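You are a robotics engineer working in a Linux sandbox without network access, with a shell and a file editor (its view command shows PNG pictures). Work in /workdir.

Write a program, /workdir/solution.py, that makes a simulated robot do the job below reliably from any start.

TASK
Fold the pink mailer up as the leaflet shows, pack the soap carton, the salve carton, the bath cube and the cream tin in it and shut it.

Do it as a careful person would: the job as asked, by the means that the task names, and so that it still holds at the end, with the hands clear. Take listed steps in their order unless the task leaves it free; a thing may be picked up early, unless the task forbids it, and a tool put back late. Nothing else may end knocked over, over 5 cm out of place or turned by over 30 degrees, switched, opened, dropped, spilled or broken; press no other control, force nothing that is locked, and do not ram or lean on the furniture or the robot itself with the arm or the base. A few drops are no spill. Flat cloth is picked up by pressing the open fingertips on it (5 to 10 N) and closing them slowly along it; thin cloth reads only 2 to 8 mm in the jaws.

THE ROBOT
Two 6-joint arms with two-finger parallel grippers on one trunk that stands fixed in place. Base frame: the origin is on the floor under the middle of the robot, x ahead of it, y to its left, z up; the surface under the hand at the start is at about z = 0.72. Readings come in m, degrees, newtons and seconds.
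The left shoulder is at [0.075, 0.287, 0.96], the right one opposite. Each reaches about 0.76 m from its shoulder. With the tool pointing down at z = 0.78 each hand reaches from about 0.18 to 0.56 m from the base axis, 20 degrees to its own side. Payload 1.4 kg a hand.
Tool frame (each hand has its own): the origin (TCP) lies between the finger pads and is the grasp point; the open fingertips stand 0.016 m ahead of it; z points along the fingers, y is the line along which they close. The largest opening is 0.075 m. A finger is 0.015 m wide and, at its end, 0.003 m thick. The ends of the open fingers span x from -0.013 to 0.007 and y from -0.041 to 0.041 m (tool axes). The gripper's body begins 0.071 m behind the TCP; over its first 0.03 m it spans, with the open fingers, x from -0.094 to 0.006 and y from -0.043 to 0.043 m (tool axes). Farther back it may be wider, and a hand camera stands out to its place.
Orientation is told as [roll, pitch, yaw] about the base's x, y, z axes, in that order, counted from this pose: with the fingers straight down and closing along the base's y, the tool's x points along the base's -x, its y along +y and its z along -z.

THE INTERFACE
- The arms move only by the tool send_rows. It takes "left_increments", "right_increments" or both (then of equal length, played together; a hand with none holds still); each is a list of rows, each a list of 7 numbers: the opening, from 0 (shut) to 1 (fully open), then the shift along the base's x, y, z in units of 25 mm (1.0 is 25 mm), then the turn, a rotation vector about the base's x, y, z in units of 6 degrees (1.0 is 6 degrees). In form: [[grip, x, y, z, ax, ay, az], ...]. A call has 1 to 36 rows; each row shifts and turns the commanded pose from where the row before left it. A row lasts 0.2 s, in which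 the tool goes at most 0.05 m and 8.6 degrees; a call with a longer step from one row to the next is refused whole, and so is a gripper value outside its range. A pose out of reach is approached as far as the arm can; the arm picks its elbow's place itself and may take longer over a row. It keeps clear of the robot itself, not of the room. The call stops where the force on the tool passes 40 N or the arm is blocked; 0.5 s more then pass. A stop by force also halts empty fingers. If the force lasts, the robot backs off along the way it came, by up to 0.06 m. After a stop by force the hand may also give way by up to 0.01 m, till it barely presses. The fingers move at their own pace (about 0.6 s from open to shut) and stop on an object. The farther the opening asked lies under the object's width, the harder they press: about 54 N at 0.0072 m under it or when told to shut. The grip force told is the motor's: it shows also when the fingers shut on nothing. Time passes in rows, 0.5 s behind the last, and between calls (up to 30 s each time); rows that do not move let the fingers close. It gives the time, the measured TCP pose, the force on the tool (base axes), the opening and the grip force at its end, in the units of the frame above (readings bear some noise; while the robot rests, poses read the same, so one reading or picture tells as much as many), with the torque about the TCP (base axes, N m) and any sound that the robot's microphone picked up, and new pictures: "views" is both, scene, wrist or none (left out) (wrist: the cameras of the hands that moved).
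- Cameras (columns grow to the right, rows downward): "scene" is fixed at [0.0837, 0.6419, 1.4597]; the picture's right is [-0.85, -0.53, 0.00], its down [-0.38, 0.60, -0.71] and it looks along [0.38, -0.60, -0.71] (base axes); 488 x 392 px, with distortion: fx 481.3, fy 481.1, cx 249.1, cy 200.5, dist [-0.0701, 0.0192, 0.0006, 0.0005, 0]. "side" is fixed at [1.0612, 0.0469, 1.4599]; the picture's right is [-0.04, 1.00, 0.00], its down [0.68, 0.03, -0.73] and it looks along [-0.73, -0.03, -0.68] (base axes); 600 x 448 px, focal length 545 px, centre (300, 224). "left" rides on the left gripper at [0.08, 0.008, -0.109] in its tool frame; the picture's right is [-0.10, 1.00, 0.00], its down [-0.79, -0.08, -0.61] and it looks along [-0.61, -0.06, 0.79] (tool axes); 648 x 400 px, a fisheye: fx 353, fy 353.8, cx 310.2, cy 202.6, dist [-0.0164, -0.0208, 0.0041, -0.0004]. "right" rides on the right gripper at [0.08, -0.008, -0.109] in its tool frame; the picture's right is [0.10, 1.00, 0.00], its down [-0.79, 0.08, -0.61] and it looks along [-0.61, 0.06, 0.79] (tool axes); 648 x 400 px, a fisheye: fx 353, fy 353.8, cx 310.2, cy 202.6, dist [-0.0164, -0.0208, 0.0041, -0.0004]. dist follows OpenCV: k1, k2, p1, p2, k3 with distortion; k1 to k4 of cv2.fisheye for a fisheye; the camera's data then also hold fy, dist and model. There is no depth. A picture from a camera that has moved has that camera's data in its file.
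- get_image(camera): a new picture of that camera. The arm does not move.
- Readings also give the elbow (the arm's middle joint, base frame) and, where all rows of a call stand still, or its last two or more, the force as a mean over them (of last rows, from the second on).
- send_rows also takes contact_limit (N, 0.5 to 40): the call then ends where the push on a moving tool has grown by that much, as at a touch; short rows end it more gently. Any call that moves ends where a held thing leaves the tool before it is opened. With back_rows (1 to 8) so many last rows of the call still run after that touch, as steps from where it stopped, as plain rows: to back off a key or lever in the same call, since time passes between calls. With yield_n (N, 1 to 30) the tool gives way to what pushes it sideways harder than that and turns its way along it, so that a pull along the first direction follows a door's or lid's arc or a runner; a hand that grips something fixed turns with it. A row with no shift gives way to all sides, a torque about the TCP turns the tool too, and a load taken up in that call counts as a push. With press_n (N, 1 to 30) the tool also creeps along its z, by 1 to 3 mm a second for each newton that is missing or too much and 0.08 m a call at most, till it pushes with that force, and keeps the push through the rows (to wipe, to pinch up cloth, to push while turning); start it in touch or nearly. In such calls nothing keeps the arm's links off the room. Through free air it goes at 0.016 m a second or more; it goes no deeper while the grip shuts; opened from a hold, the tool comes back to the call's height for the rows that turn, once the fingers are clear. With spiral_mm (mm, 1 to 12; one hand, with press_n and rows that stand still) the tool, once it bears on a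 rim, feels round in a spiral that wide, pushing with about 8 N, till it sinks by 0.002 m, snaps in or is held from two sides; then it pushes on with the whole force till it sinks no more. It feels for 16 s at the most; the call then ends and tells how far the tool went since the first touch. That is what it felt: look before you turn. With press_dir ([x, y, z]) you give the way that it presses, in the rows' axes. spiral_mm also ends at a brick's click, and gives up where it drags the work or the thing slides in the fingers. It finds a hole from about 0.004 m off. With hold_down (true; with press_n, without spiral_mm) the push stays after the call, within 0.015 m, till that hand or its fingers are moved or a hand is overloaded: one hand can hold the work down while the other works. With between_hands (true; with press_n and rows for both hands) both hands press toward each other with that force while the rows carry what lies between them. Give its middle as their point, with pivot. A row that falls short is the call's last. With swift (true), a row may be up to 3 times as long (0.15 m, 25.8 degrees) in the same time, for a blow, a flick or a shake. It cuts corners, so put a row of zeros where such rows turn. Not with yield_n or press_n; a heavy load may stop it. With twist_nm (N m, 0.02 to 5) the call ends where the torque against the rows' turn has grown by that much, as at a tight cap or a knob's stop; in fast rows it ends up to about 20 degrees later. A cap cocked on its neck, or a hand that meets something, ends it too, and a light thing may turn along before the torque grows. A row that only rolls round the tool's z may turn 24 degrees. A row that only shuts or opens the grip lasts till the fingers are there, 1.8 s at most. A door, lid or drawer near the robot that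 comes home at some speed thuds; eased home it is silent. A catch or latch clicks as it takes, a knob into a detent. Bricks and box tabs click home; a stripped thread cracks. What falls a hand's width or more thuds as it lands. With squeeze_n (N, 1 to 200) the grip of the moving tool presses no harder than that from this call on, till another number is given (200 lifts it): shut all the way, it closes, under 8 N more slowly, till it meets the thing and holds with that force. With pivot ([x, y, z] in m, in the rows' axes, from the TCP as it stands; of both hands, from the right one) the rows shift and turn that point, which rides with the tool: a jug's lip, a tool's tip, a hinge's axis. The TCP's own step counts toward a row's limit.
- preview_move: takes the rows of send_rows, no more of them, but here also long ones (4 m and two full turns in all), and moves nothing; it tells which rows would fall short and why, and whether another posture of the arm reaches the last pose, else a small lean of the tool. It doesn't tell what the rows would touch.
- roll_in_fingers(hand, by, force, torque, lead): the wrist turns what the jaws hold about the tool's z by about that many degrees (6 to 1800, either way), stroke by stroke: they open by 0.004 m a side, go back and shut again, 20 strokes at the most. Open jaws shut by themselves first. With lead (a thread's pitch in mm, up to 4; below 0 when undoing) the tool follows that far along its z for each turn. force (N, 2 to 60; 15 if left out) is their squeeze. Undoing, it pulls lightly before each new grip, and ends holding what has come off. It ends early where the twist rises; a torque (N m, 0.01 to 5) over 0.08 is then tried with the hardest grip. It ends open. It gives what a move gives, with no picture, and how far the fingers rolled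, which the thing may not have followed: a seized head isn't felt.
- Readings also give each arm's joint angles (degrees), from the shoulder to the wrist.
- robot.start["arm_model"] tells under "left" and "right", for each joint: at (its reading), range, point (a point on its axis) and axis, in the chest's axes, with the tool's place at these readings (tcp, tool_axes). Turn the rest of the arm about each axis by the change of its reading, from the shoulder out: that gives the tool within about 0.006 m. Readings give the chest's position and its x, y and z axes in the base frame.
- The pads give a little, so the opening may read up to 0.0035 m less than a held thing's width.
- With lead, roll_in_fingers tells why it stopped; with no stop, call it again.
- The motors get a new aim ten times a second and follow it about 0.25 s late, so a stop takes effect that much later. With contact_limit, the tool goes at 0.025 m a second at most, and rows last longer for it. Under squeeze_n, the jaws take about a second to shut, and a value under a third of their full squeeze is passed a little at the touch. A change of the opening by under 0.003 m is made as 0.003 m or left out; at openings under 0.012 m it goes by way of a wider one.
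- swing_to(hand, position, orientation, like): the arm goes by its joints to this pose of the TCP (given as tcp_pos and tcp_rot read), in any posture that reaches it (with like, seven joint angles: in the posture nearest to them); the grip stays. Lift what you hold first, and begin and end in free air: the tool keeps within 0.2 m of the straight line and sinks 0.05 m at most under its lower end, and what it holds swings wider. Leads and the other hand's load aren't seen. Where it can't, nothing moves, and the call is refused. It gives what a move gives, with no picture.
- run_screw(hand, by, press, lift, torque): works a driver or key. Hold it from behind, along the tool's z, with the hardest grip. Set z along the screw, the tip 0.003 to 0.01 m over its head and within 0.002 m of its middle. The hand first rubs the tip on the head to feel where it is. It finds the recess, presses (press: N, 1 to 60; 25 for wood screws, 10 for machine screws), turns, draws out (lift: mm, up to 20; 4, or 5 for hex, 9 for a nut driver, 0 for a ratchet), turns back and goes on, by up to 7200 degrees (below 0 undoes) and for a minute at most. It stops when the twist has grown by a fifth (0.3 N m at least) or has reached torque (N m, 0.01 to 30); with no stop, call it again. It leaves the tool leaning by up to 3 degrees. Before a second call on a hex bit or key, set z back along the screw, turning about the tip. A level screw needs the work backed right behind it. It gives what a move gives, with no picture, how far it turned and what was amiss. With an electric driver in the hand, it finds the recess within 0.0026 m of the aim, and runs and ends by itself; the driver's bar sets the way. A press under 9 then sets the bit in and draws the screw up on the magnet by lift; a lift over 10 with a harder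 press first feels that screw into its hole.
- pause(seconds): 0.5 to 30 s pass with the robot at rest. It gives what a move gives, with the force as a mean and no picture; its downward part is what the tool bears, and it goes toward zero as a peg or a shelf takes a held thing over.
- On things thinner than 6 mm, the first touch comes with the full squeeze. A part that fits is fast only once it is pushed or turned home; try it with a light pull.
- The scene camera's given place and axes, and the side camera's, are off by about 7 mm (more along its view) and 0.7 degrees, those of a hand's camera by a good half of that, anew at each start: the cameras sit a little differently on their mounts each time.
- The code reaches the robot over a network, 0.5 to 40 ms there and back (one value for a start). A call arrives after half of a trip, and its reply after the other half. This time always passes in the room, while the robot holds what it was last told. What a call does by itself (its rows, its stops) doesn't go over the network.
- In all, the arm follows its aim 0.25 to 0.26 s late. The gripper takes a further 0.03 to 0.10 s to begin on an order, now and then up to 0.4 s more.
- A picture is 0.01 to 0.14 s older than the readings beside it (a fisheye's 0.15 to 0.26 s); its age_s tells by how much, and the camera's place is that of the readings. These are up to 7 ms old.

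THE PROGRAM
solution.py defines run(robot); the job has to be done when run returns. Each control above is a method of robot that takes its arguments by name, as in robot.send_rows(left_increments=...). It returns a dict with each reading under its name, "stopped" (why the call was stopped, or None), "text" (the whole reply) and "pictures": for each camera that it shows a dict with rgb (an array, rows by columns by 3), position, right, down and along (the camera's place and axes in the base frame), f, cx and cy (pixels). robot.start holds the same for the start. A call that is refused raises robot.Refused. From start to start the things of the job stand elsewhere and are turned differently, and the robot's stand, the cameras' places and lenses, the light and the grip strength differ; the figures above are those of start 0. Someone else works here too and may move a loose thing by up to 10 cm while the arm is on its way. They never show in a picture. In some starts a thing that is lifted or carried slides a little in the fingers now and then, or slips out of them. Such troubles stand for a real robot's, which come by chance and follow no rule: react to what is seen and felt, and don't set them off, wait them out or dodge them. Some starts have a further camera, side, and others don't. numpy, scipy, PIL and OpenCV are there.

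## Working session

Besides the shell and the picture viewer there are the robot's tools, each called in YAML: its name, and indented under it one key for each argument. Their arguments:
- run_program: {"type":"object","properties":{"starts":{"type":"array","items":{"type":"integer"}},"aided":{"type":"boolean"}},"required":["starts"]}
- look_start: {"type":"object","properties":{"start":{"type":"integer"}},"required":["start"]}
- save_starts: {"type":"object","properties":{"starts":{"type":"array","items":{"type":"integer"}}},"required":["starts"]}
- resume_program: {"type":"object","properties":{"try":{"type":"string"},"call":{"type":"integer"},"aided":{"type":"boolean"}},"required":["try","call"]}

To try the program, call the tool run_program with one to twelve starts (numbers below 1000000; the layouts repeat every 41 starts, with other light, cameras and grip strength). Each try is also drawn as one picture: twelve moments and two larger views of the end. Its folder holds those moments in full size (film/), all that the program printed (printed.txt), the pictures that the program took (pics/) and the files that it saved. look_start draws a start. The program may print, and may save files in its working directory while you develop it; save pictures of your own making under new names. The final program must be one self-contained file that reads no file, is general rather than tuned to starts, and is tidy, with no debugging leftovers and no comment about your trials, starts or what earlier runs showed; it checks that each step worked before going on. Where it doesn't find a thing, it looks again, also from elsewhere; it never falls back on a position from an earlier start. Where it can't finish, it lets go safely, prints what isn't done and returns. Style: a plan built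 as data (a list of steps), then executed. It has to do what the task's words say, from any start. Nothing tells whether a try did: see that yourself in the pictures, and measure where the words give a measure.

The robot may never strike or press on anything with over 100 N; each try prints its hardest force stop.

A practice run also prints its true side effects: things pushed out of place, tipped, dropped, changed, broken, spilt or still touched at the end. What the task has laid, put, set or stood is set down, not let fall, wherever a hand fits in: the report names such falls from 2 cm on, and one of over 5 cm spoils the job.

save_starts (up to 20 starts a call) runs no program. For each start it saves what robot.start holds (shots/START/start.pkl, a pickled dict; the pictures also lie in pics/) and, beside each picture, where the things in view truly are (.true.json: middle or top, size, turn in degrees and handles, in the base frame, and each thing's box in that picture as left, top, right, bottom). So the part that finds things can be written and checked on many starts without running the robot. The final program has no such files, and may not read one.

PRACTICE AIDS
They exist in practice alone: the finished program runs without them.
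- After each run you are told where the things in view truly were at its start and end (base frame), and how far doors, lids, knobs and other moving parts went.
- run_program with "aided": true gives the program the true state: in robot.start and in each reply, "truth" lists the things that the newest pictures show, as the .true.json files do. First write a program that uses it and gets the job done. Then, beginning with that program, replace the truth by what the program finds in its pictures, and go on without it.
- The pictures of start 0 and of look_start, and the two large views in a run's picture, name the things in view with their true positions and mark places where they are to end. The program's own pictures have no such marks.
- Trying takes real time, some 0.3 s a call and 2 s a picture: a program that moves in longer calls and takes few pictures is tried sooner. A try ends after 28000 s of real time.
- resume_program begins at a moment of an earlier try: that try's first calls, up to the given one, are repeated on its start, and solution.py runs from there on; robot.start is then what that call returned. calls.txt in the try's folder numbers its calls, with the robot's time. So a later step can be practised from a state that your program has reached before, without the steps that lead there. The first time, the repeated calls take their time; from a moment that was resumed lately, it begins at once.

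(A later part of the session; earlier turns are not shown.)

run_program:
  starts: [0,3,5,6]
  aided: true

```text
start 0: the program ran to its end; ended at 622 s after 316 calls; force stops 0; side effects: none; picture: runs/087_start0/film.png
truly, at the start (base frame, m): pink mailer middle [0.352, 0.014, 0.721], turned -128.0 degrees; soap carton middle [0.289, 0.289, 0.73], turned -107.0 degrees; pink mailer inside top [0.355, 0.012, 0.723], turned -128.0 degrees; salve carton middle [0.328, -0.306, 0.73], turned -106.0 degrees; bath cube middle [0.409, 0.355, 0.731], turned -76.0 degrees; cream tin middle [0.417, -0.26, 0.729], turned -75.0 degrees; pink mailer right back ear middle [0.343, -0.129, 0.721], turned to 0.0 degrees (shut 90.0, open 0.0); pink mailer right outer wall middle [0.273, -0.086, 0.721], turned to -0.0 degrees (shut 90.0, open 0.0); pink mailer right wall top middle [0.253, -0.111, 0.721], turned to 0.0 degrees (shut 90.0, open 0.0); pink mailer right inner wall middle [0.233, -0.136, 0.721], turned to 0.0 degrees (shut 90.0, open 0.0); pink mailer right lid wing middle [0.415, -0.173, 0.721], turned to 0.0 degrees (shut 90.0, open 0.0); pink mailer back wall middle [0.418, -0.037, 0.721], turned to -0.0 degrees (shut 90.0, open 0.0); pink mailer right front ear middle [0.215, -0.028, 0.721], turned to -0.0 degrees (shut 90.0, open 0.0); pink mailer front wall middle [0.287, 0.066, 0.721], turned to 0.0 degrees (shut 90.0, open 0.0); pink mailer lid middle [0.481, -0.087, 0.721], turned to -0.0 degrees (shut 90.0, open 0.0); pink mailer left front ear middle [0.362, 0.158, 0.721], turned to -0.0 degrees (shut 90.0, open 0.0)
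truly, at the end (base frame, m): pink mailer middle [0.446, 0.0, 0.722], turned -88.0 degrees; soap carton middle [0.289, 0.289, 0.73], turned -107.0 degrees; pink mailer inside top [0.45, 0.0, 0.723], turned -88.0 degrees; salve carton middle [0.317, -0.317, 0.73], turned -105.0 degrees; bath cube middle [0.409, 0.355, 0.731], turned -76.0 degrees; cream tin middle [0.419, -0.349, 0.729], turned -74.0 degrees; pink mailer right lid wing middle [0.539, -0.105, 0.827], turned to 0.0 degrees (shut 90.0, open 0.0); pink mailer left lid wing middle [0.531, 0.111, 0.827], turned to 0.0 degrees (shut 90.0, open 0.0); pink mailer right back ear middle [0.513, -0.116, 0.748], turned to -0.6 degrees (shut 90.0, open 0.0); pink mailer right inner wall middle [0.452, -0.191, 0.722], turned to -0.0 degrees (shut 90.0, open 0.0); pink mailer right wall top middle [0.451, -0.16, 0.722], turned to 0.3 degrees (shut 90.0, open 0.0); pink mailer left inner wall middle [0.439, 0.192, 0.722], turned to 0.1 degrees (shut 90.0, open 0.0); pink mailer left back ear middle [0.505, 0.121, 0.748], turned to -1.3 degrees (shut 90.0, open 0.0); pink mailer right outer wall middle [0.45, -0.127, 0.722], turned to -0.0 degrees (shut 90.0, open 0.0); pink mailer right front ear middle [0.386, -0.121, 0.748], turned to -6.2 degrees (shut 90.0, open 0.0); pink mailer left wall top middle [0.44, 0.16, 0.722], turned to 0.3 degrees (shut 90.0, open 0.0)
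truly, parts that move: pink mailer right back ear turns from 90 (shut) to 0 (open) degrees: 0 at the start, -30.5 to 66.9 on the way, -0.6 at the end; pink mailer right outer wall turns from 90 (shut) to 0 (open) degrees: -0 at the start, -0 to 0.9 on the way, -0 at the end; pink mailer right wall top turns from 90 (shut) to 0 (open) degrees: 0 at the start, 0 to 0.3 on the way, 0.3 at the end; pink mailer right inner wall turns from 90 (shut) to 0 (open) degrees: 0 at the start, 0 to 0 on the way, -0 at the end; pink mailer right lid wing turns from 90 (shut) to 0 (open) degrees: 0 at the start, 0 to 0.1 on the way, 0 at the end; pink mailer back wall turns from 90 (shut) to 0 (open) degrees: -0 at the start, -0 to 138.1 on the way, 71.4 at the end; pink mailer right front ear turns from 90 (shut) to 0 (open) degrees: -0 at the start, -35.9 to 60 on the way, -6.2 at the end; pink mailer front wall turns from 90 (shut) to 0 (open) degrees: 0 at the start, 0 to 139.5 on the way, 75.6 at the end
fold the left ears in: the left back ear is at 0 degrees
fold the left ears in: the left back ear is at 0 degrees
fold the left ears in: the left back ear is at 0 degrees
fold the left ears in: the left back ear is at 0 degrees
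STOPPED could not fold the left ears in
end [2] call 316 t 621 real 1016 cpu 78 pics 140

start 3: the program ran to its end; ended at 1032 s after 500 calls; force stops 0; side effects: none; picture: runs/087_start3/film.png
truly, at the start (base frame, m): pink mailer middle [0.449, 0.122, 0.721], turned -95.0 degrees; soap carton middle [0.391, 0.396, 0.73], turned -108.0 degrees; pink mailer inside top [0.453, 0.121, 0.723], turned -95.0 degrees; salve carton middle [0.347, -0.232, 0.73], turned -91.0 degrees; bath cube middle [0.456, 0.406, 0.731], turned -93.0 degrees; cream tin middle [0.476, -0.248, 0.729], turned -112.0 degrees; pink mailer right front ear middle [0.356, 0.011, 0.721], turned to -0.0 degrees (shut 90.0, open 0.0); pink mailer right inner wall middle [0.431, -0.069, 0.721], turned to 0.0 degrees (shut 90.0, open 0.0); pink mailer right wall top middle [0.434, -0.037, 0.721], turned to 0.0 degrees (shut 90.0, open 0.0); pink mailer right outer wall middle [0.437, -0.005, 0.721], turned to -0.0 degrees (shut 90.0, open 0.0); pink mailer right back ear middle [0.519, -0.004, 0.721], turned to 0.0 degrees (shut 90.0, open 0.0); pink mailer front wall middle [0.367, 0.13, 0.721], turned to 0.0 degrees (shut 90.0, open 0.0); pink mailer back wall middle [0.532, 0.114, 0.721], turned to -0.0 degrees (shut 90.0, open 0.0); pink mailer right lid wing middle [0.603, -0.002, 0.721], turned to 0.0 degrees (shut 90.0, open 0.0); pink mailer left front ear middle [0.379, 0.248, 0.721], turned to -0.0 degrees (shut 90.0, open 0.0); pink mailer lid middle [0.613, 0.106, 0.721], turned to -0.0 degrees (shut 90.0, open 0.0)
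truly, at the end (base frame, m): pink mailer middle [0.423, -0.012, 0.722], turned -90.0 degrees; soap carton middle [0.355, 0.424, 0.73], turned -108.0 degrees; pink mailer inside top [0.427, -0.012, 0.723], turned -90.0 degrees; salve carton middle [0.339, -0.32, 0.73], turned -90.0 degrees; bath cube middle [0.456, 0.406, 0.731], turned -93.0 degrees; cream tin middle [0.545, -0.22, 0.729], turned -111.0 degrees; pink mailer left lid wing middle [0.522, 0.094, 0.824], turned to -17.3 degrees (shut 90.0, open 0.0); pink mailer right lid wing middle [0.515, -0.121, 0.826], turned to 0.0 degrees (shut 90.0, open 0.0); pink mailer left back ear middle [0.465, 0.087, 0.755], turned to 78.3 degrees (shut 90.0, open 0.0); pink mailer left inner wall middle [0.424, 0.179, 0.722], turned to -0.0 degrees (shut 90.0, open 0.0); pink mailer right inner wall middle [0.422, -0.204, 0.722], turned to -0.0 degrees (shut 90.0, open 0.0); pink mailer left wall top middle [0.424, 0.148, 0.722], turned to 0.4 degrees (shut 90.0, open 0.0); pink mailer right back ear middle [0.486, -0.131, 0.747], turned to -0.1 degrees (shut 90.0, open 0.0); pink mailer left front ear middle [0.385, 0.087, 0.754], turned to 79.6 degrees (shut 90.0, open 0.0); pink mailer right wall top middle [0.422, -0.172, 0.722], turned to 0.7 degrees (shut 90.0, open 0.0); pink mailer left outer wall middle [0.424, 0.115, 0.722], turned to -0.0 degrees (shut 90.0, open 0.0)
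truly, parts that move: pink mailer right front ear turns from 90 (shut) to 0 (open) degrees: -0 at the start, -1.2 to 160.2 on the way, 64 at the end; pink mailer right inner wall turns from 90 (shut) to 0 (open) degrees: 0 at the start, 0 to 0 on the way, -0 at the end; pink mailer right wall top turns from 90 (shut) to 0 (open) degrees: 0 at the start, 0 to 0.9 on the way, 0.7 at the end; pink mailer right outer wall turns from 90 (shut) to 0 (open) degrees: -0 at the start, -0 to 0.3 on the way, -0 at the end; pink mailer right back ear turns from 90 (shut) to 0 (open) degrees: 0 at the start, -1.4 to 0 on the way, -0.1 at the end; pink mailer front wall turns from 90 (shut) to 0 (open) degrees: 0 at the start, 0 to 139.1 on the way, 75.5 at the end; pink mailer back wall turns from 90 (shut) to 0 (open) degrees: -0 at the start, -0 to 138 on the way, 69.7 at the end; pink mailer right lid wing turns from 90 (shut) to 0 (open) degrees: 0 at the start, 0 to 0 on the way, 0 at the end
fold the right ears in: the right back ear is at 1 degrees
fold the right ears in: the right back ear is at 0 degrees
fold the right ears in: the right back ear is at 1 degrees
fold the right ears in: the right back ear is at 1 degrees
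STOPPED could not fold the right ears in
end [3] call 500 t 1031 real 1531 cpu 104 pics 215

start 5: the program ran to its end; ended at 644 s after 308 calls; force stops 0; side effects: none; picture: runs/087_start5/film.png
truly, at the start (base frame, m): pink mailer middle [0.445, 0.012, 0.721], turned -55.0 degrees; soap carton middle [0.414, 0.303, 0.73], turned -86.0 degrees; pink mailer inside top [0.448, 0.014, 0.723], turned -55.0 degrees; salve carton middle [0.397, -0.268, 0.73], turned -78.0 degrees; bath cube middle [0.497, 0.337, 0.731], turned -71.0 degrees; cream tin middle [0.521, -0.277, 0.729], turned -77.0 degrees; pink mailer left wall top middle [0.352, 0.142, 0.721], turned to 0.0 degrees (shut 90.0, open 0.0); pink mailer left inner wall middle [0.334, 0.168, 0.721], turned to 0.0 degrees (shut 90.0, open 0.0); pink mailer left outer wall middle [0.371, 0.116, 0.721], turned to -0.0 degrees (shut 90.0, open 0.0); pink mailer front wall middle [0.377, -0.036, 0.721], turned to 0.0 degrees (shut 90.0, open 0.0); pink mailer left back ear middle [0.443, 0.156, 0.721], turned to 0.0 degrees (shut 90.0, open 0.0); pink mailer left front ear middle [0.31, 0.061, 0.721], turned to -0.0 degrees (shut 90.0, open 0.0); pink mailer right front ear middle [0.447, -0.132, 0.721], turned to -0.0 degrees (shut 90.0, open 0.0); pink mailer left lid wing middle [0.517, 0.195, 0.721], turned to 0.0 degrees (shut 90.0, open 0.0); pink mailer back wall middle [0.513, 0.06, 0.721], turned to -0.0 degrees (shut 90.0, open 0.0); pink mailer right outer wall middle [0.519, -0.092, 0.721], turned to -0.0 degrees (shut 90.0, open 0.0)
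truly, at the end (base frame, m): pink mailer middle [0.438, -0.018, 0.722], turned -89.0 degrees; soap carton middle [0.407, 0.373, 0.73], turned -56.0 degrees; pink mailer inside top [0.442, -0.018, 0.723], turned -89.0 degrees; salve carton middle [0.472, -0.393, 0.73], turned -78.0 degrees; bath cube middle [0.497, 0.337, 0.731], turned -71.0 degrees; cream tin middle [0.559, -0.274, 0.729], turned -77.0 degrees; pink mailer right lid wing middle [0.53, -0.124, 0.826], turned to 0.0 degrees (shut 90.0, open 0.0); pink mailer left lid wing middle [0.533, 0.091, 0.824], turned to -19.8 degrees (shut 90.0, open 0.0); pink mailer right back ear middle [0.503, -0.135, 0.747], turned to -1.3 degrees (shut 90.0, open 0.0); pink mailer right inner wall middle [0.441, -0.209, 0.722], turned to -0.0 degrees (shut 90.0, open 0.0); pink mailer right wall top middle [0.44, -0.177, 0.722], turned to 0.3 degrees (shut 90.0, open 0.0); pink mailer right front ear middle [0.399, -0.122, 0.754], turned to 67.6 degrees (shut 90.0, open 0.0); pink mailer left inner wall middle [0.434, 0.174, 0.722], turned to -0.0 degrees (shut 90.0, open 0.0); pink mailer right outer wall middle [0.44, -0.145, 0.722], turned to 0.0 degrees (shut 90.0, open 0.0); pink mailer left wall top middle [0.435, 0.142, 0.722], turned to 0.3 degrees (shut 90.0, open 0.0); pink mailer left back ear middle [0.477, 0.082, 0.755], turned to 80.7 degrees (shut 90.0, open 0.0)
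truly, parts that move: pink mailer left wall top turns from 90 (shut) to 0 (open) degrees: 0 at the start, 0 to 0.3 on the way, 0.3 at the end; pink mailer left inner wall turns from 90 (shut) to 0 (open) degrees: 0 at the start, 0 to 0 on the way, -0 at the end; pink mailer left outer wall turns from 90 (shut) to 0 (open) degrees: -0 at the start, -0 to 0.2 on the way, -0 at the end; pink mailer front wall turns from 90 (shut) to 0 (open) degrees: 0 at the start, 0 to 138.9 on the way, 74 at the end; pink mailer left back ear turns from 90 (shut) to 0 (open) degrees: 0 at the start, -28.7 to 157.1 on the way, 80.7 at the end; pink mailer left front ear turns from 90 (shut) to 0 (open) degrees: -0 at the start, -1.2 to 157.8 on the way, 81.1 at the end; pink mailer right front ear turns from 90 (shut) to 0 (open) degrees: -0 at the start, -35.2 to 160.4 on the way, 67.6 at the end; pink mailer left lid wing turns from 90 (shut) to 0 (open) degrees: 0 at the start, -38.6 to 0.1 on the way, -19.8 at the end
fold the right ears in: the right back ear is at 1 degrees
fold the right ears in: the right back ear is at 1 degrees
fold the right ears in: the right back ear is at 1 degrees
fold the right ears in: the right back ear is at 1 degrees
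STOPPED could not fold the right ears in
end [3] call 308 t 643 real 1041 cpu 67 pics 134

start 6: the program ran to its end; ended at 849 s after 405 calls; force stops 0; side effects: none; picture: runs/087_start6/film.png
truly, at the start (base frame, m): pink mailer middle [0.365, 0.001, 0.721], turned -103.0 degrees; soap carton middle [0.292, 0.287, 0.73], turned -97.0 degrees; pink mailer inside top [0.369, 0.0, 0.723], turned -103.0 degrees; salve carton middle [0.301, -0.329, 0.73], turned -85.0 degrees; bath cube middle [0.417, 0.288, 0.731], turned -98.0 degrees; cream tin middle [0.39, -0.329, 0.729], turned -105.0 degrees; pink mailer left front ear middle [0.313, 0.135, 0.721], turned to -0.0 degrees (shut 90.0, open 0.0); pink mailer right front ear middle [0.259, -0.096, 0.721], turned to -0.0 degrees (shut 90.0, open 0.0); pink mailer right outer wall middle [0.336, -0.123, 0.721], turned to -0.0 degrees (shut 90.0, open 0.0); pink mailer right wall top middle [0.329, -0.154, 0.721], turned to 0.0 degrees (shut 90.0, open 0.0); pink mailer left outer wall middle [0.394, 0.126, 0.721], turned to -0.0 degrees (shut 90.0, open 0.0); pink mailer left wall top middle [0.402, 0.157, 0.721], turned to 0.0 degrees (shut 90.0, open 0.0); pink mailer right inner wall middle [0.322, -0.185, 0.721], turned to 0.0 degrees (shut 90.0, open 0.0); pink mailer left inner wall middle [0.409, 0.188, 0.721], turned to 0.0 degrees (shut 90.0, open 0.0); pink mailer front wall middle [0.285, 0.02, 0.721], turned to 0.0 degrees (shut 90.0, open 0.0); pink mailer right back ear middle [0.418, -0.133, 0.721], turned to 0.0 degrees (shut 90.0, open 0.0)
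truly, at the end (base frame, m): pink mailer middle [0.42, -0.022, 0.722], turned -94.0 degrees; soap carton middle [0.292, 0.287, 0.73], turned -97.0 degrees; pink mailer inside top [0.424, -0.022, 0.723], turned -94.0 degrees; salve carton middle [0.292, -0.356, 0.73], turned -85.0 degrees; bath cube middle [0.447, 0.328, 0.731], turned -8.0 degrees; cream tin middle [0.382, -0.387, 0.729], turned -102.0 degrees; pink mailer right lid wing middle [0.502, -0.136, 0.827], turned to 0.1 degrees (shut 90.0, open 0.0); pink mailer left lid wing middle [0.518, 0.079, 0.827], turned to 0.0 degrees (shut 90.0, open 0.0); pink mailer right back ear middle [0.476, -0.145, 0.747], turned to -4.6 degrees (shut 90.0, open 0.0); pink mailer left inner wall middle [0.434, 0.169, 0.722], turned to -0.0 degrees (shut 90.0, open 0.0); pink mailer right inner wall middle [0.406, -0.213, 0.722], turned to -0.0 degrees (shut 90.0, open 0.0); pink mailer right wall top middle [0.408, -0.181, 0.722], turned to 0.2 degrees (shut 90.0, open 0.0); pink mailer left wall top middle [0.432, 0.138, 0.722], turned to 0.3 degrees (shut 90.0, open 0.0); pink mailer right outer wall middle [0.411, -0.149, 0.722], turned to 0.0 degrees (shut 90.0, open 0.0); pink mailer right front ear middle [0.374, -0.114, 0.755], turned to 88.6 degrees (shut 90.0, open 0.0); pink mailer left back ear middle [0.468, 0.074, 0.755], turned to 80.7 degrees (shut 90.0, open 0.0)
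truly, parts that move: pink mailer left front ear turns from 90 (shut) to 0 (open) degrees: -0 at the start, -1.2 to 157.1 on the way, 80.8 at the end; pink mailer right front ear turns from 90 (shut) to 0 (open) degrees: -0 at the start, -35.1 to 160.6 on the way, 88.6 at the end; pink mailer right outer wall turns from 90 (shut) to 0 (open) degrees: -0 at the start, -0 to 1.1 on the way, 0 at the end; pink mailer right wall top turns from 90 (shut) to 0 (open) degrees: 0 at the start, 0 to 0.3 on the way, 0.2 at the end; pink mailer left outer wall turns from 90 (shut) to 0 (open) degrees: -0 at the start, -0 to 0.5 on the way, -0 at the end; pink mailer left wall top turns from 90 (shut) to 0 (open) degrees: 0 at the start, 0 to 0.3 on the way, 0.3 at the end; pink mailer right inner wall turns from 90 (shut) to 0 (open) degrees: 0 at the start, 0 to 0 on the way, -0 at the end; pink mailer left inner wall turns from 90 (shut) to 0 (open) degrees: 0 at the start, 0 to 0 on the way, -0 at the end
fold the right ears in: the right back ear is at -3 degrees
fold the right ears in: the right back ear is at -3 degrees
fold the right ears in: the right back ear is at -3 degrees
fold the right ears in: the right back ear is at -3 degrees
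STOPPED could not fold the right ears in
end [3] call 405 t 848 real 1269 cpu 88 pics 174
```

```bash
cd /workdir/runs; for d in 087*; do echo == $d; cat $d/out.txt | cut -c1-220; done
```

```text
== 087_start0
bearings 65 105 [ 348.   16. -129.] [-3.5  1.6 -0.8] table 245.0 675.0 -530.0 580.0 ['scene', 'side']
  items [287. 291.  72.][-1.8  0.  -0.2] [ 321. -306.   74.][ 0.7 -1.6  1.2] [409. 357. 103.][-1.2  1.1  0. ] [ 411. -261.   -0.][  1.1  -1.3 -14.2]
  plan [ 348.   39. -112.] right [362. -27. -53.] right [438.   4. -88.] left
[0] call 65 t 105 real 186: raise the back wall (right)
  65 drag [ 348.   39. -112.]
  70 look r at [ 349.   16. -129.] moved [ 0.1  0.2 -0. ] ERR [ 0.1  0.2 -0. ]
  83 look lr at [ 349.   35. -115.] moved [ 3.2 -4.4 -3.2] ERR [-0.1 -0.3  0.6]
  83 set_aside cream tin
  83 pick_up right cream tin
    item [ 411. -261.    0.] [  2.1  -0.3 -13.2] w 43.7
  98 look r at [ 348.   35. -115.] moved [-0.9  0.3  0.1] ERR [-1.  -0.1  0.7]
  108 look r at [ 348.   35. -115.] moved [-0.2 -0.3 -0. ] ERR [-0.7 -0.5  0.6] | RBear 14~15
  125 look lr at [ 345.   37. -116.] moved [-3.4  1.6 -0.8] ERR [-1.1 -0.8 -0.2] back 79(79) RBear 1(-1)
[1] call 125 t 247 real 427: raise the front wall (right)
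  125 drag [362. -27. -53.]
  130 look r at [ 345.   37. -116.] moved [ 0.7 -0.2  0. ] ERR [-0.4 -1.  -0.2]
  143 look lr at [362. -22. -61.] moved [-1.7  5.5 -8.1] ERR [0.8 0.2 0.6] | back 73~79
  143 drag [362. -27. -53.]
  148 look r at [360. -22. -61.] moved [-1.6  0.1  0.1] ERR [-0.8  0.4  0.8]
  159 look lr at [363. -26. -55.] moved [ 0.8  1.6 -2.4] ERR [1.7 0.1 0.3]
  159 set_aside salve carton
  159 pick_up right salve carton
    item [ 321. -307.   74.] [ 2.  -3.8  0.4] w 21.5
  174 look r at [361. -26. -55.] moved [-2.  0.  0.] ERR [-0.3  0.1  0.4]
  184 look r at [360. -26. -56.] moved [-1.3 -0.8 -0.3] ERR [-1.6 -0.7  0.1] | RFear 17~15
  201 look lr at [365. -23. -57.] moved [ 3.8  3.  -1.7] ERR [-0.2 -0.2  0.5] front 83(82) RFear -7(-6)
[2] call 201 t 404 real 683: fold the left ears in (left)
  201 drag [438.   4. -88.]
  206 look r at [365. -22. -57.] moved [0.  0.5 0.5] ERR [-0.1  0.3  1. ]
  219 look lr at [429.   7. -82.] moved [-16.9   0.6   6. ] ERR [ 0.1  0.2 -0.2]
  219 drag [438.   4. -88.]
  224 look r at [430.   7. -82.] moved [ 0.4 -0.1  0.3] ERR [0.5 0.1 0.1]
  237 look lr at [441.   1. -89.] moved [ 0.5 -3.1 -0.6] ERR [-1.6  0.5  0.2]
  243 look l at [441.  -1. -89.] moved [ 0.4 -1.4  0.1] ERR [-1.2 -1.   0.2]
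  255 look lr at [441.   2. -89.] moved [-0.1  1.6  0. ] ERR [-1.5  1.3  0.2] LBear 0(-1) LFear 86(83) | front 75~83
fold the left ears in: the left back ear is at 0 degrees
  259 look lr at [441.   2. -89.] moved [-0. -0. -0.] ERR [-1.5  1.3  0.2] LBear 0(-1) LFear 86(83)
  265 look l at [442.  -1. -88.] moved [ 1.1 -2.2  0.2] ERR [-0.4 -0.9  0.4]
  274 look lr at [441.   1. -89.] moved [-0.7  1.  -0.1] ERR [-1.7  1.2  0.2] LBear 0(-1) LFear 67(64)
fold the left ears in: the left back ear is at 0 degrees
  278 look lr at [441.   1. -89.] moved [-0.1 -0.  -0. ] ERR [-1.7  1.1  0.2] LBear 0(-1) LFear 67(64)
  284 look l at [442.  -1. -88.] moved [ 1.3 -2.   0.2] ERR [-0.4 -0.9  0.3]
  293 look lr at [441.   1. -89.] moved [-0.4  1.  -0. ] ERR [-1.5  1.2  0.2] LBear 0(-1) LFear 66(64)
fold the left ears in: the left back ear is at 0 degrees
  297 look lr at [441.   1. -89.] moved [-0.1  0.  -0. ] ERR [-1.6  1.2  0.2] LBear 0(-1) LFear 66(64)
  303 look l at [442.  -1. -88.] moved [ 1.1 -2.2  0.1] ERR [-0.5 -1.   0.3]
  312 look lr at [441.   2. -89.] moved [-0.5  1.4 -0.1] ERR [-1.6  1.4  0.2] LBear 0(-1) LFear 67(64)
fold the left ears in: the left back ear is at 0 degrees
  316 look lr at [441.   2. -89.] moved [-0.  -0.1  0. ] ERR [-1.6  1.3  0.2] LBear -0(-1) LFear 66(64)
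STOPPED could not fold the left ears in
end [2] call 316 t 621 real 1016 cpu 78 pics 140
== 087_start3
bearings 59 127 [452. 125. -95.] [ 2.5  3.5 -0.1] table 300.0 735.0 -480.0 635.0 ['scene', 'side']
  items [391. 400.  73.][-3.1  0.6  0.9] [ 351. -230.   90.][ 2.6 -1.5  0.7] [457. 411. 176.][-1.9  1.6 -1. ] [ 481. -245.    0.][ 2.9 -0.2 22.1]
  plan [372.  70. -68.] left [ 374.   70. -116.] left [420.  -8. -90.] left
[0] call 59 t 127 real 195: raise the back wall (left)
  59 drag [372.  70. -68.]
  64 look r at [451. 126. -95.] moved [-0.6  0.1  0.1] ERR [-0.6  0.1  0.1]
  77 look lr at [391.  79. -77.] moved [20.4 10.3 -8.8] ERR [-0.7 -0.1  0.4]
  77 drag [372.  70. -68.]
  82 look r at [391.  78. -77.] moved [ 0.2 -0.3  0.1] ERR [-0.5 -0.4  0.5]
  95 look lr at [381.  71. -71.] moved [12.3  1.9 -3.5] ERR [0.6 0.2 0.7]
  95 drag [372.  70. -68.]
  100 look r at [381.  71. -71.] moved [-0.5 -0.3  0.2] ERR [ 0.2 -0.2  0.8]
  112 look lr at [373.  71. -69.] moved [ 3.  -0.2 -0.8] ERR [-0.   0.1  0.3]
  112 set_aside soap carton
  112 pick_up left soap carton
    item [390. 402.  73.] [-1.8  1.3  0.7] w 41.7
  127 look l at [372.  70. -69.] moved [-1.1 -0.5  0.2] ERR [-1.1 -0.4  0.5]
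  137 look l at [373.  70. -69.] moved [-0.1 -0.8  0.1] ERR [-0.7 -0.9  0.6] | LBear 15~15
  154 look lr at [368.  70. -70.] moved [-5.1 -0.3 -1. ] ERR [ 1.3 -0.8  0.5] back 78(79) LBear 7(1) | Lwing -17~0
[1] call 154 t 341 real 549: raise the front wall (left)
  154 drag [ 374.   70. -116.]
  159 look r at [368.  69. -69.] moved [-0.1 -0.8  0.1] ERR [ 1.2 -1.6  0.7]
  172 look lr at [ 376.   74. -106.] moved [-0.1  2.7 10.1] ERR [0.  1.  0.2]
  172 drag [ 374.   70. -116.]
  177 look r at [ 377.   71. -106.] moved [ 0.2 -2.4 -0.1] ERR [ 0.2 -1.3  0.1]
  188 look lr at [ 378.   69. -114.] moved [ 3.  -0.3  2. ] ERR [-0.1  0.5  0.1]
  192 look l at [ 379.   68. -114.] moved [ 0.4 -1.4 -0.2] ERR [ 0.3 -0.8 -0.1]
  202 look l at [ 379.   70. -114.] moved [ 0.7  1.5 -0.2] ERR [-0.2 -0.7  0.8] | LFear 16~15
  219 look lr at [ 390.   69. -111.] moved [11.3 -0.4  3.4] ERR [0.7 0.2 0.2] front 84(81) LFear -4(-5) | back 73~78
[2] call 219 t 486 real 785: fold the left ears in (left)
  219 set_aside salve carton
  219 pick_up right salve carton
    item [ 349. -231.   89.] [ 2.2 -2.8  1.2] w 21.3
  230 set_aside cream tin
  230 pick_up right cream tin
    item [ 480. -245.   -0.] [ 3.  -0.2 21.1] w 43.1
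  241 drag [420.  -8. -90.]
  246 look r at [ 391.   67. -111.] moved [ 1.2 -1.4  0. ] ERR [ 1.9 -1.2  0.3]
  259 look lr at [424.   6. -94.] moved [ 2.1 13.7 -3.7] ERR [0.2 1.2 0.4]
  259 drag [420.  -8. -90.]
  264 look r at [426.   4. -94.] moved [ 1.3 -1.4  0.2] ERR [ 1.5 -0.2  0.6]
  276 look lr at [427.  -2. -92.] moved [ 7.6  6.4 -2.2] ERR [ 0.6  1.2 -0.1]
  276 drag [420.  -8. -90.]
  281 look r at [428.  -4. -92.] moved [ 1.2 -1.6  0.1] ERR [ 1.8 -0.3  0. ]
  294 look lr at [426.  -6. -91.] moved [ 4.1  1.3 -1.3] ERR [0.4 1.3 0.8]
  294 drag [420.  -8. -90.]
  299 look r at [427.  -7. -91.] moved [ 1.5 -1.2  0.1] ERR [1.9 0.  0.9]
  312 look lr at [426.  -7. -91.] moved [ 5.1  0.8 -1.1] ERR [-0.3  0.6  0.1]
fold the left ears in: the mailer does not lie where the hands can work on it
  316 look lr at [426.  -7. -91.] moved [0.1 0.  0. ] ERR [-0.2  0.6  0.1] LBear 2(1) LFear -3(-5)
  316 drag [420.  -8. -90.]
  321 look r at [427.  -8. -91.] moved [ 1.4 -0.8  0.2] ERR [ 1.2 -0.2  0.3]
  334 look lr at [427.  -7. -91.] moved [ 5.6  0.9 -0.7] ERR [0.3 1.4 0.4]
  334 drag [420.  -8. -90.]
  339 look r at [428.  -8. -91.] moved [ 1.6 -1.   0.2] ERR [1.9 0.4 0.6]
  351 look lr at [427.  -7. -91.] moved [ 5.8  0.5 -0.7] ERR [0.4 1.  0.4]
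  351 drag [420.  -8. -90.]
  356 look r at [428.  -9. -91.] moved [ 1.6 -1.2  0.2] ERR [ 1.9 -0.2  0.6]
  369 look lr at [425.  -8. -90.] moved [ 4.4 -0.3 -0.3] ERR [-0.2  0.9 -0.1]
  375 look l at [427.  -8. -90.] moved [ 2.  -0.6  0.2] ERR [1.8 0.2 0. ]
  387 look lr at [426.  -7. -90.] moved [-0.5  0.7 -0.1] ERR [ 0.3  1.3 -0.1] LBear 91(78) LFear 6(4)
fold the left ears in: the left front ear is at 6 degrees
  391 look lr at [426.  -7. -90.] moved [0. 0. 0.] ERR [ 0.4  1.3 -0.1] LBear 91(78) LFear 6(4)
  391 drag [420.  -8. -90.]
  396 look r at [427.  -9. -90.] moved [ 1.  -1.9  0.2] ERR [ 1.3 -0.6  0.1]
  409 look lr at [425.  -8. -90.] moved [ 4.6  0.3 -0.1] ERR [-0.   0.9  0. ]
  421 look lr at [425.  -7. -90.] moved [-0.5  0.4  0. ] ERR [-0.6  1.3  0. ] LBear 91(78) LFear 88(80) | front 76~84
[3] call 421 t 901 real 1312: fold the right ears in (right)
  427 look r at [424.  -8. -90.] moved [-1.2 -0.4 -0.2] ERR [-1.7  0.9 -0.1]
  439 look lr at [424.  -8. -90.] moved [ 0.1 -0.6 -0. ] ERR [-1.   0.5 -0.1] RBear 1(-0) RFear 86(82)
fold the right ears in: the right back ear is at 1 degrees
  443 look lr at [424.  -8. -90.] moved [0.1 0.1 0. ] ERR [-1.   0.6 -0.1] RBear 1(-0) RFear 87(82)
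  449 look r at [424.  -7. -90.] moved [-0.6  0.7 -0.1] ERR [-1.6  1.3 -0.2]
  458 look lr at [424.  -8. -90.] moved [ 0.5 -0.4  0.1] ERR [-0.8  0.5 -0.1] RBear 0(-1) RFear 65(64)
fold the right ears in: the right back ear is at 0 degrees
  462 look lr at [424.  -8. -90.] moved [-0.1 -0.   0. ] ERR [-0.9  0.5 -0.1] RBear 0(-1) RFear 64(64)
  468 look r at [424.  -7. -90.] moved [-0.8  0.8 -0.1] ERR [-1.7  1.3 -0.1]
  477 look lr at [424.  -8. -90.] moved [ 0.2 -0.4  0. ] ERR [-1.1  0.5 -0.1] RBear 1(-0) RFear 64(64)
fold the right ears in: the right back ear is at 1 degrees
  481 look lr at [424.  -8. -90.] moved [0. 0. 0.] ERR [-1.1  0.5 -0.1] RBear 1(-0) RFear 61(64)
  487 look r at [423.  -7. -90.] moved [-0.8  1.  -0.2] ERR [-1.9  1.5 -0.2]
  496 look lr at [424.  -8. -90.] moved [ 0.6 -0.5  0.1] ERR [-0.9  0.6 -0. ] RBear 1(-0) RFear 69(64)
fold the right ears in: the right back ear is at 1 degrees
  500 look lr at [424.  -8. -90.] moved [-0.1 -0.  -0. ] ERR [-1.   0.5 -0. ] RBear 1(-0) RFear 71(64)
STOPPED could not fold the right ears in
end [3] call 500 t 1031 real 1531 cpu 104 pics 215
== 087_start5
bearings 61 113 [447.   9. -55.] [ 2.1 -3.5  0. ] table 350.0 785.0 -555.0 570.0 ['scene', 'side']
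  items [418. 301.  93.][ 2.3  1.5 -0.5] [ 397. -272.  102.][-2.3 -0.2 -0.3] [502. 334. 110.][2.7 0.4 1.4] [ 522. -282.   -0.][ -0.9  -2.  -13. ]
  plan [394.  35. -63.] left [380. -85. -64.] right [434. -15. -91.] left
[0] call 61 t 113 real 197: raise the back wall (left)
  61 drag [394.  35. -63.]
  66 look r at [447.  10. -55.] moved [-0.   1.4  0.1] ERR [-0.   1.4  0.1]
  76 look lr at [402.  32. -62.] moved [ 7.9 -3.   1.5] ERR [ 0.7  1.6 -0.5]
  76 set_aside soap carton
  76 pick_up left soap carton
    item [417. 301.  94.] [ 1.9  1.2 -0.5] w 41.6
  91 look l at [401.  32. -62.] moved [-1.  -0.5 -0.1] ERR [-0.3  1.1 -0.6]
  101 look l at [401.  32. -62.] moved [-0.8 -0.2 -0. ] ERR [-0.6  0.2 -0.6] | LBear 14~15
  118 look lr at [396.  31. -64.] moved [-5.1 -0.8 -2. ] ERR [ 1.7  0.5 -0.6] back 80(79) LBear 2(2) | Lwing -20~0
[1] call 118 t 260 real 442: raise the front wall (right)
  118 set_aside cream tin
  118 pick_up right cream tin
    item [ 522. -282.   -0.] [ -0.1  -0.4 -13. ] w 43.6
  129 set_aside salve carton
  129 pick_up right salve carton
    item [ 396. -269.  102.] [-0.7  2.1 -0.7] w 21.5
  140 drag [380. -85. -64.]
  145 look r at [394.  33. -64.] moved [-1.9  2.3  0. ] ERR [-0.2  2.8 -0.6]
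  158 look lr at [387. -72. -63.] moved [ 8.1 14.3  0.5] ERR [ 0.6  0.7 -0.5]
  162 look r at [386. -71. -63.] moved [-1.   0.7  0.1] ERR [-0.4  1.5 -0.4]
  172 look r at [385. -71. -63.] moved [-1.6  0.3 -0.1] ERR [-1.5  1.4 -0.5] | RFear 16~15
  189 look lr at [391. -72. -66.] moved [ 6.  -0.3 -2.8] ERR [-0.7 -0.1 -0.2] front 84(81) RFear -6(-6) | back 74~80
[2] call 189 t 403 real 681: fold the left ears in (left)
  189 drag [434. -15. -91.]
  195 look r at [392. -70. -66.] moved [0.5 1.4 0.4] ERR [-0.2  1.3  0.2]
  208 look lr at [438. -21. -89.] moved [ 2.4 -9.9  1.6] ERR [-1.9  0.3 -0.4]
  214 look l at [439. -21. -89.] moved [ 0.9 -0.3 -0.1] ERR [-1.  -0.  -0.5]
  226 look lr at [439. -21. -89.] moved [ 0.1  0.4 -0. ] ERR [-1.4  0.5 -0.5] LBear 90(81) LFear 89(81) | front 76~84
[3] call 226 t 492 real 810: fold the right ears in (right)
  232 look r at [439. -21. -90.] moved [ 0.7  0.3 -0.2] ERR [-0.7  0.8 -0.6]
  244 look lr at [438. -22. -89.] moved [-1.1 -0.8  0.1] ERR [-2.2 -0.1 -0.4] RBear 1(-1) RFear 75(82)
fold the right ears in: the right back ear is at 1 degrees
  248 look lr at [438. -21. -89.] moved [0.1 0.1 0. ] ERR [-2.1 -0.  -0.4] RBear 1(-1) RFear 70(82)
  254 look r at [439. -21. -90.] moved [ 0.9  0.4 -0.1] ERR [-1.2  0.4 -0.5]
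  263 look lr at [438. -21. -89.] moved [-0.5 -0.2  0. ] ERR [-2.1 -0.  -0.4] RBear 1(-1) RFear 62(64)
fold the right ears in: the right back ear is at 1 degrees
  267 look lr at [438. -21. -89.] moved [-0.   0.1 -0. ] ERR [-2.2  0.1 -0.4] RBear 0(-1) RFear 58(64)
  273 look r at [439. -21. -90.] moved [ 1.   0.3 -0.1] ERR [-1.1  0.4 -0.6]
  285 look lr at [438. -21. -89.] moved [-0.5 -0.2  0.1] ERR [-2.1  0.  -0.4] RBear 1(-1) RFear 78(86)
fold the right ears in: the right back ear is at 1 degrees
  289 look lr at [438. -21. -89.] moved [ 0. -0. -0.] ERR [-2.1 -0.  -0.4] RBear 1(-1) RFear 72(86)
  295 look r at [439. -21. -90.] moved [ 0.7  0.4 -0.1] ERR [-1.3  0.4 -0.5]
  304 look lr at [438. -21. -89.] moved [-0.3 -0.1  0. ] ERR [-2.   0.1 -0.5] RBear 1(-1) RFear 64(68)
fold the right ears in: the right back ear is at 1 degrees
  308 look lr at [438. -21. -89.] moved [0.1 0.1 0. ] ERR [-2.   0.3 -0.5] RBear 0(-1) RFear 62(68)
STOPPED could not fold the right ears in
end [3] call 308 t 643 real 1041 cpu 67 pics 134
== 087_start6
bearings 57 114 [ 365.   -4. -103.] [ 0.1 -5.1 -0.3] table 250.0 680.0 -580.0 525.0 ['scene', 'side']
  items [293. 283.  83.][-0.8  0.5  0. ] [ 300. -335.   95.][ 0.4 -1.1  0.5] [418. 283. 171.][-0.5  0.5 -0.4] [ 390. -334.    0.][ 1.3 -0.1 15.3]
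  plan [ 358.   -8. -103.] right [378. -73. -60.] right [416. -28. -94.] left
[0] call 57 t 114 real 192: raise the back wall (right)
  61 look r at [ 365.   -4. -103.] moved [-0.  -0.1  0. ] ERR [-0.  -0.1  0. ]
  71 look r at [ 365.   -4. -103.] moved [0.3 0.3 0.1] ERR [ 0.2 -0.8  0.1] | RBear 14~15
  88 look lr at [ 360.   -1. -103.] moved [-5.3  3.4  0.3] ERR [0.8 0.5 0.4] back 80(78) RBear 3(0)
[1] call 88 t 212 real 355: raise the front wall (right)
  88 drag [378. -73. -60.]
  93 look r at [ 360.   -3. -103.] moved [-0.  -2.1 -0.2] ERR [ 0.8 -1.6  0.2]
  104 look lr at [380. -70. -65.] moved [ 0.4  3.8 -5.4] ERR [ 0.8 -1.  -0.1] | back 73~80
  104 set_aside cream tin
  104 pick_up right cream tin
    item [ 346. -397.    0.] [ 6.8 -2.7 12.3] w 43.1
  119 set_aside salve carton
  119 pick_up right salve carton
    item [ 299. -336.   95.] [ 3.3 -2.2  0.6] w 21.4
  134 look r at [379. -69. -65.] moved [-0.1  1.5  0.2] ERR [0.8 0.5 0.1]
  144 look r at [379. -69. -66.] moved [-0.2  0.8 -0.2] ERR [ 0.6 -0.4 -0.2] | RFear 16~15
  161 look lr at [386. -66. -68.] moved [ 6.6  3.3 -3.1] ERR [ 1.3  0.6 -0.1] front 83(81) RFear -5(-5)
[2] call 161 t 349 real 590: fold the left ears in (left)
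  161 drag [416. -28. -94.]
  166 look r at [386. -66. -68.] moved [-0.1 -0.1  0.2] ERR [1.2 0.4 0.1]
  179 look lr at [414. -29. -91.] moved [-4.1 -8.   3.1] ERR [-1.4 -0.5  0.4]
  179 drag [416. -28. -94.]
  184 look r at [416. -29. -91.] moved [2.5 0.3 0. ] ERR [ 1.1 -0.2  0.5]
  197 look lr at [424. -27. -96.] moved [ 4.  -5.  -1.9] ERR [-1.  -1.   0.5]
  197 drag [416. -28. -94.]
  202 look r at [426. -27. -96.] moved [1.9 0.  0. ] ERR [ 1.  -0.9  0.5]
  215 look lr at [420. -28. -95.] moved [ 6.  -0.7 -1. ] ERR [-1.3 -0.6  0.3]
  215 drag [416. -28. -94.]
  220 look r at [422. -28. -95.] moved [ 2.   0.3 -0. ] ERR [ 0.8 -0.3  0.3]
  233 look lr at [419. -28. -95.] moved [ 4.8 -1.1 -1.1] ERR [-1.3 -0.9  0.3]
fold the left ears in: the mailer does not lie where the hands can work on it
  237 look lr at [419. -28. -95.] moved [ 0. -0. -0.] ERR [-1.2 -0.9  0.2] LBear 0(-1) LFear 0(-1)
  237 drag [416. -28. -94.]
  242 look r at [421. -28. -95.] moved [ 1.9  0.1 -0. ] ERR [ 0.6 -0.8  0.2]
  255 look lr at [418. -27. -95.] moved [ 1.3 -1.9 -0.6] ERR [-0.9 -0.2 -0.3]
  255 drag [416. -28. -94.]
  260 look r at [420. -27. -95.] moved [2.1 0.  0. ] ERR [ 1.2 -0.2 -0.3]
  273 look lr at [419. -27. -95.] moved [-0.1  1.5 -0.6] ERR [-1.7 -0.2 -0.3]
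  273 drag [416. -28. -94.]
  278 look r at [421. -27. -95.] moved [ 1.9 -0.4 -0. ] ERR [ 0.2 -0.6 -0.3]
  291 look lr at [418. -28. -94.] moved [ 3.3 -0.7 -0.4] ERR [-1.5 -0.4 -0.1]
  291 set_aside bath cube
  291 pick_up left bath cube
    item [418. 284.  82.] [-2.2  0.4 -0.1] w 35.7
  308 look l at [419. -28. -94.] moved [ 0.3 -0.5 -0.1] ERR [-1.2 -1.  -0.1]
  320 look lr at [418. -27. -94.] moved [-0.1  1.1 -0. ] ERR [-1.5  0.4 -0.1] LBear 90(81) LFear 88(81)
[3] call 320 t 687 real 1035: fold the right ears in (right)
  326 look r at [420. -28. -94.] moved [ 1.2 -1.4 -0. ] ERR [-0.3 -0.9 -0.2]
  338 look lr at [418. -28. -94.] moved [-1.   0.1  0. ] ERR [-1.9 -0.1 -0.1] RBear -3(-5) RFear 68(82) | front 74~83
fold the right ears in: the right back ear is at -3 degrees
  342 look lr at [418. -27. -94.] moved [-0.  0. -0.] ERR [-1.9 -0.1 -0.2] RBear -3(-5) RFear 64(82)
  348 look r at [420. -28. -95.] moved [ 1.5 -0.4 -0.1] ERR [-0.4 -0.4 -0.3]
  357 look lr at [418. -28. -94.] moved [-0.6  0.1  0.1] ERR [-1.7 -0.2 -0.1] RBear -3(-5) RFear 64(64)
fold the right ears in: the right back ear is at -3 degrees
  361 look lr at [418. -27. -94.] moved [-0.1  0.1 -0. ] ERR [-1.8 -0.1 -0.1] RBear -3(-5) RFear 52(64)
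  367 look r at [420. -28. -95.] moved [ 1.6 -0.8 -0.1] ERR [-0.2 -0.9 -0.2]
  379 look lr at [418. -28. -94.] moved [-0.8  0.3  0. ] ERR [-1.8 -0.2 -0.2] RBear -3(-5) RFear 66(86)
fold the right ears in: the right back ear is at -3 degrees
  383 look lr at [418. -28. -95.] moved [ 0.1  0.  -0. ] ERR [-1.7 -0.2 -0.2] RBear -3(-5) RFear 55(86)
  389 look r at [420. -28. -95.] moved [ 1.5 -0.5 -0.1] ERR [-0.2 -0.8 -0.2]
  401 look lr at [418. -27. -95.] moved [-0.7  0.7  0. ] ERR [-1.7  0.2 -0.2] RBear -3(-5) RFear 65(89)
fold the right ears in: the right back ear is at -3 degrees
  405 look lr at [418. -27. -95.] moved [ 0.  -0.1 -0. ] ERR [-1.7  0.2 -0.2] RBear -3(-5) RFear 54(89)
STOPPED could not fold the right ears in
end [3] call 405 t 848 real 1269 cpu 88 pics 174
```

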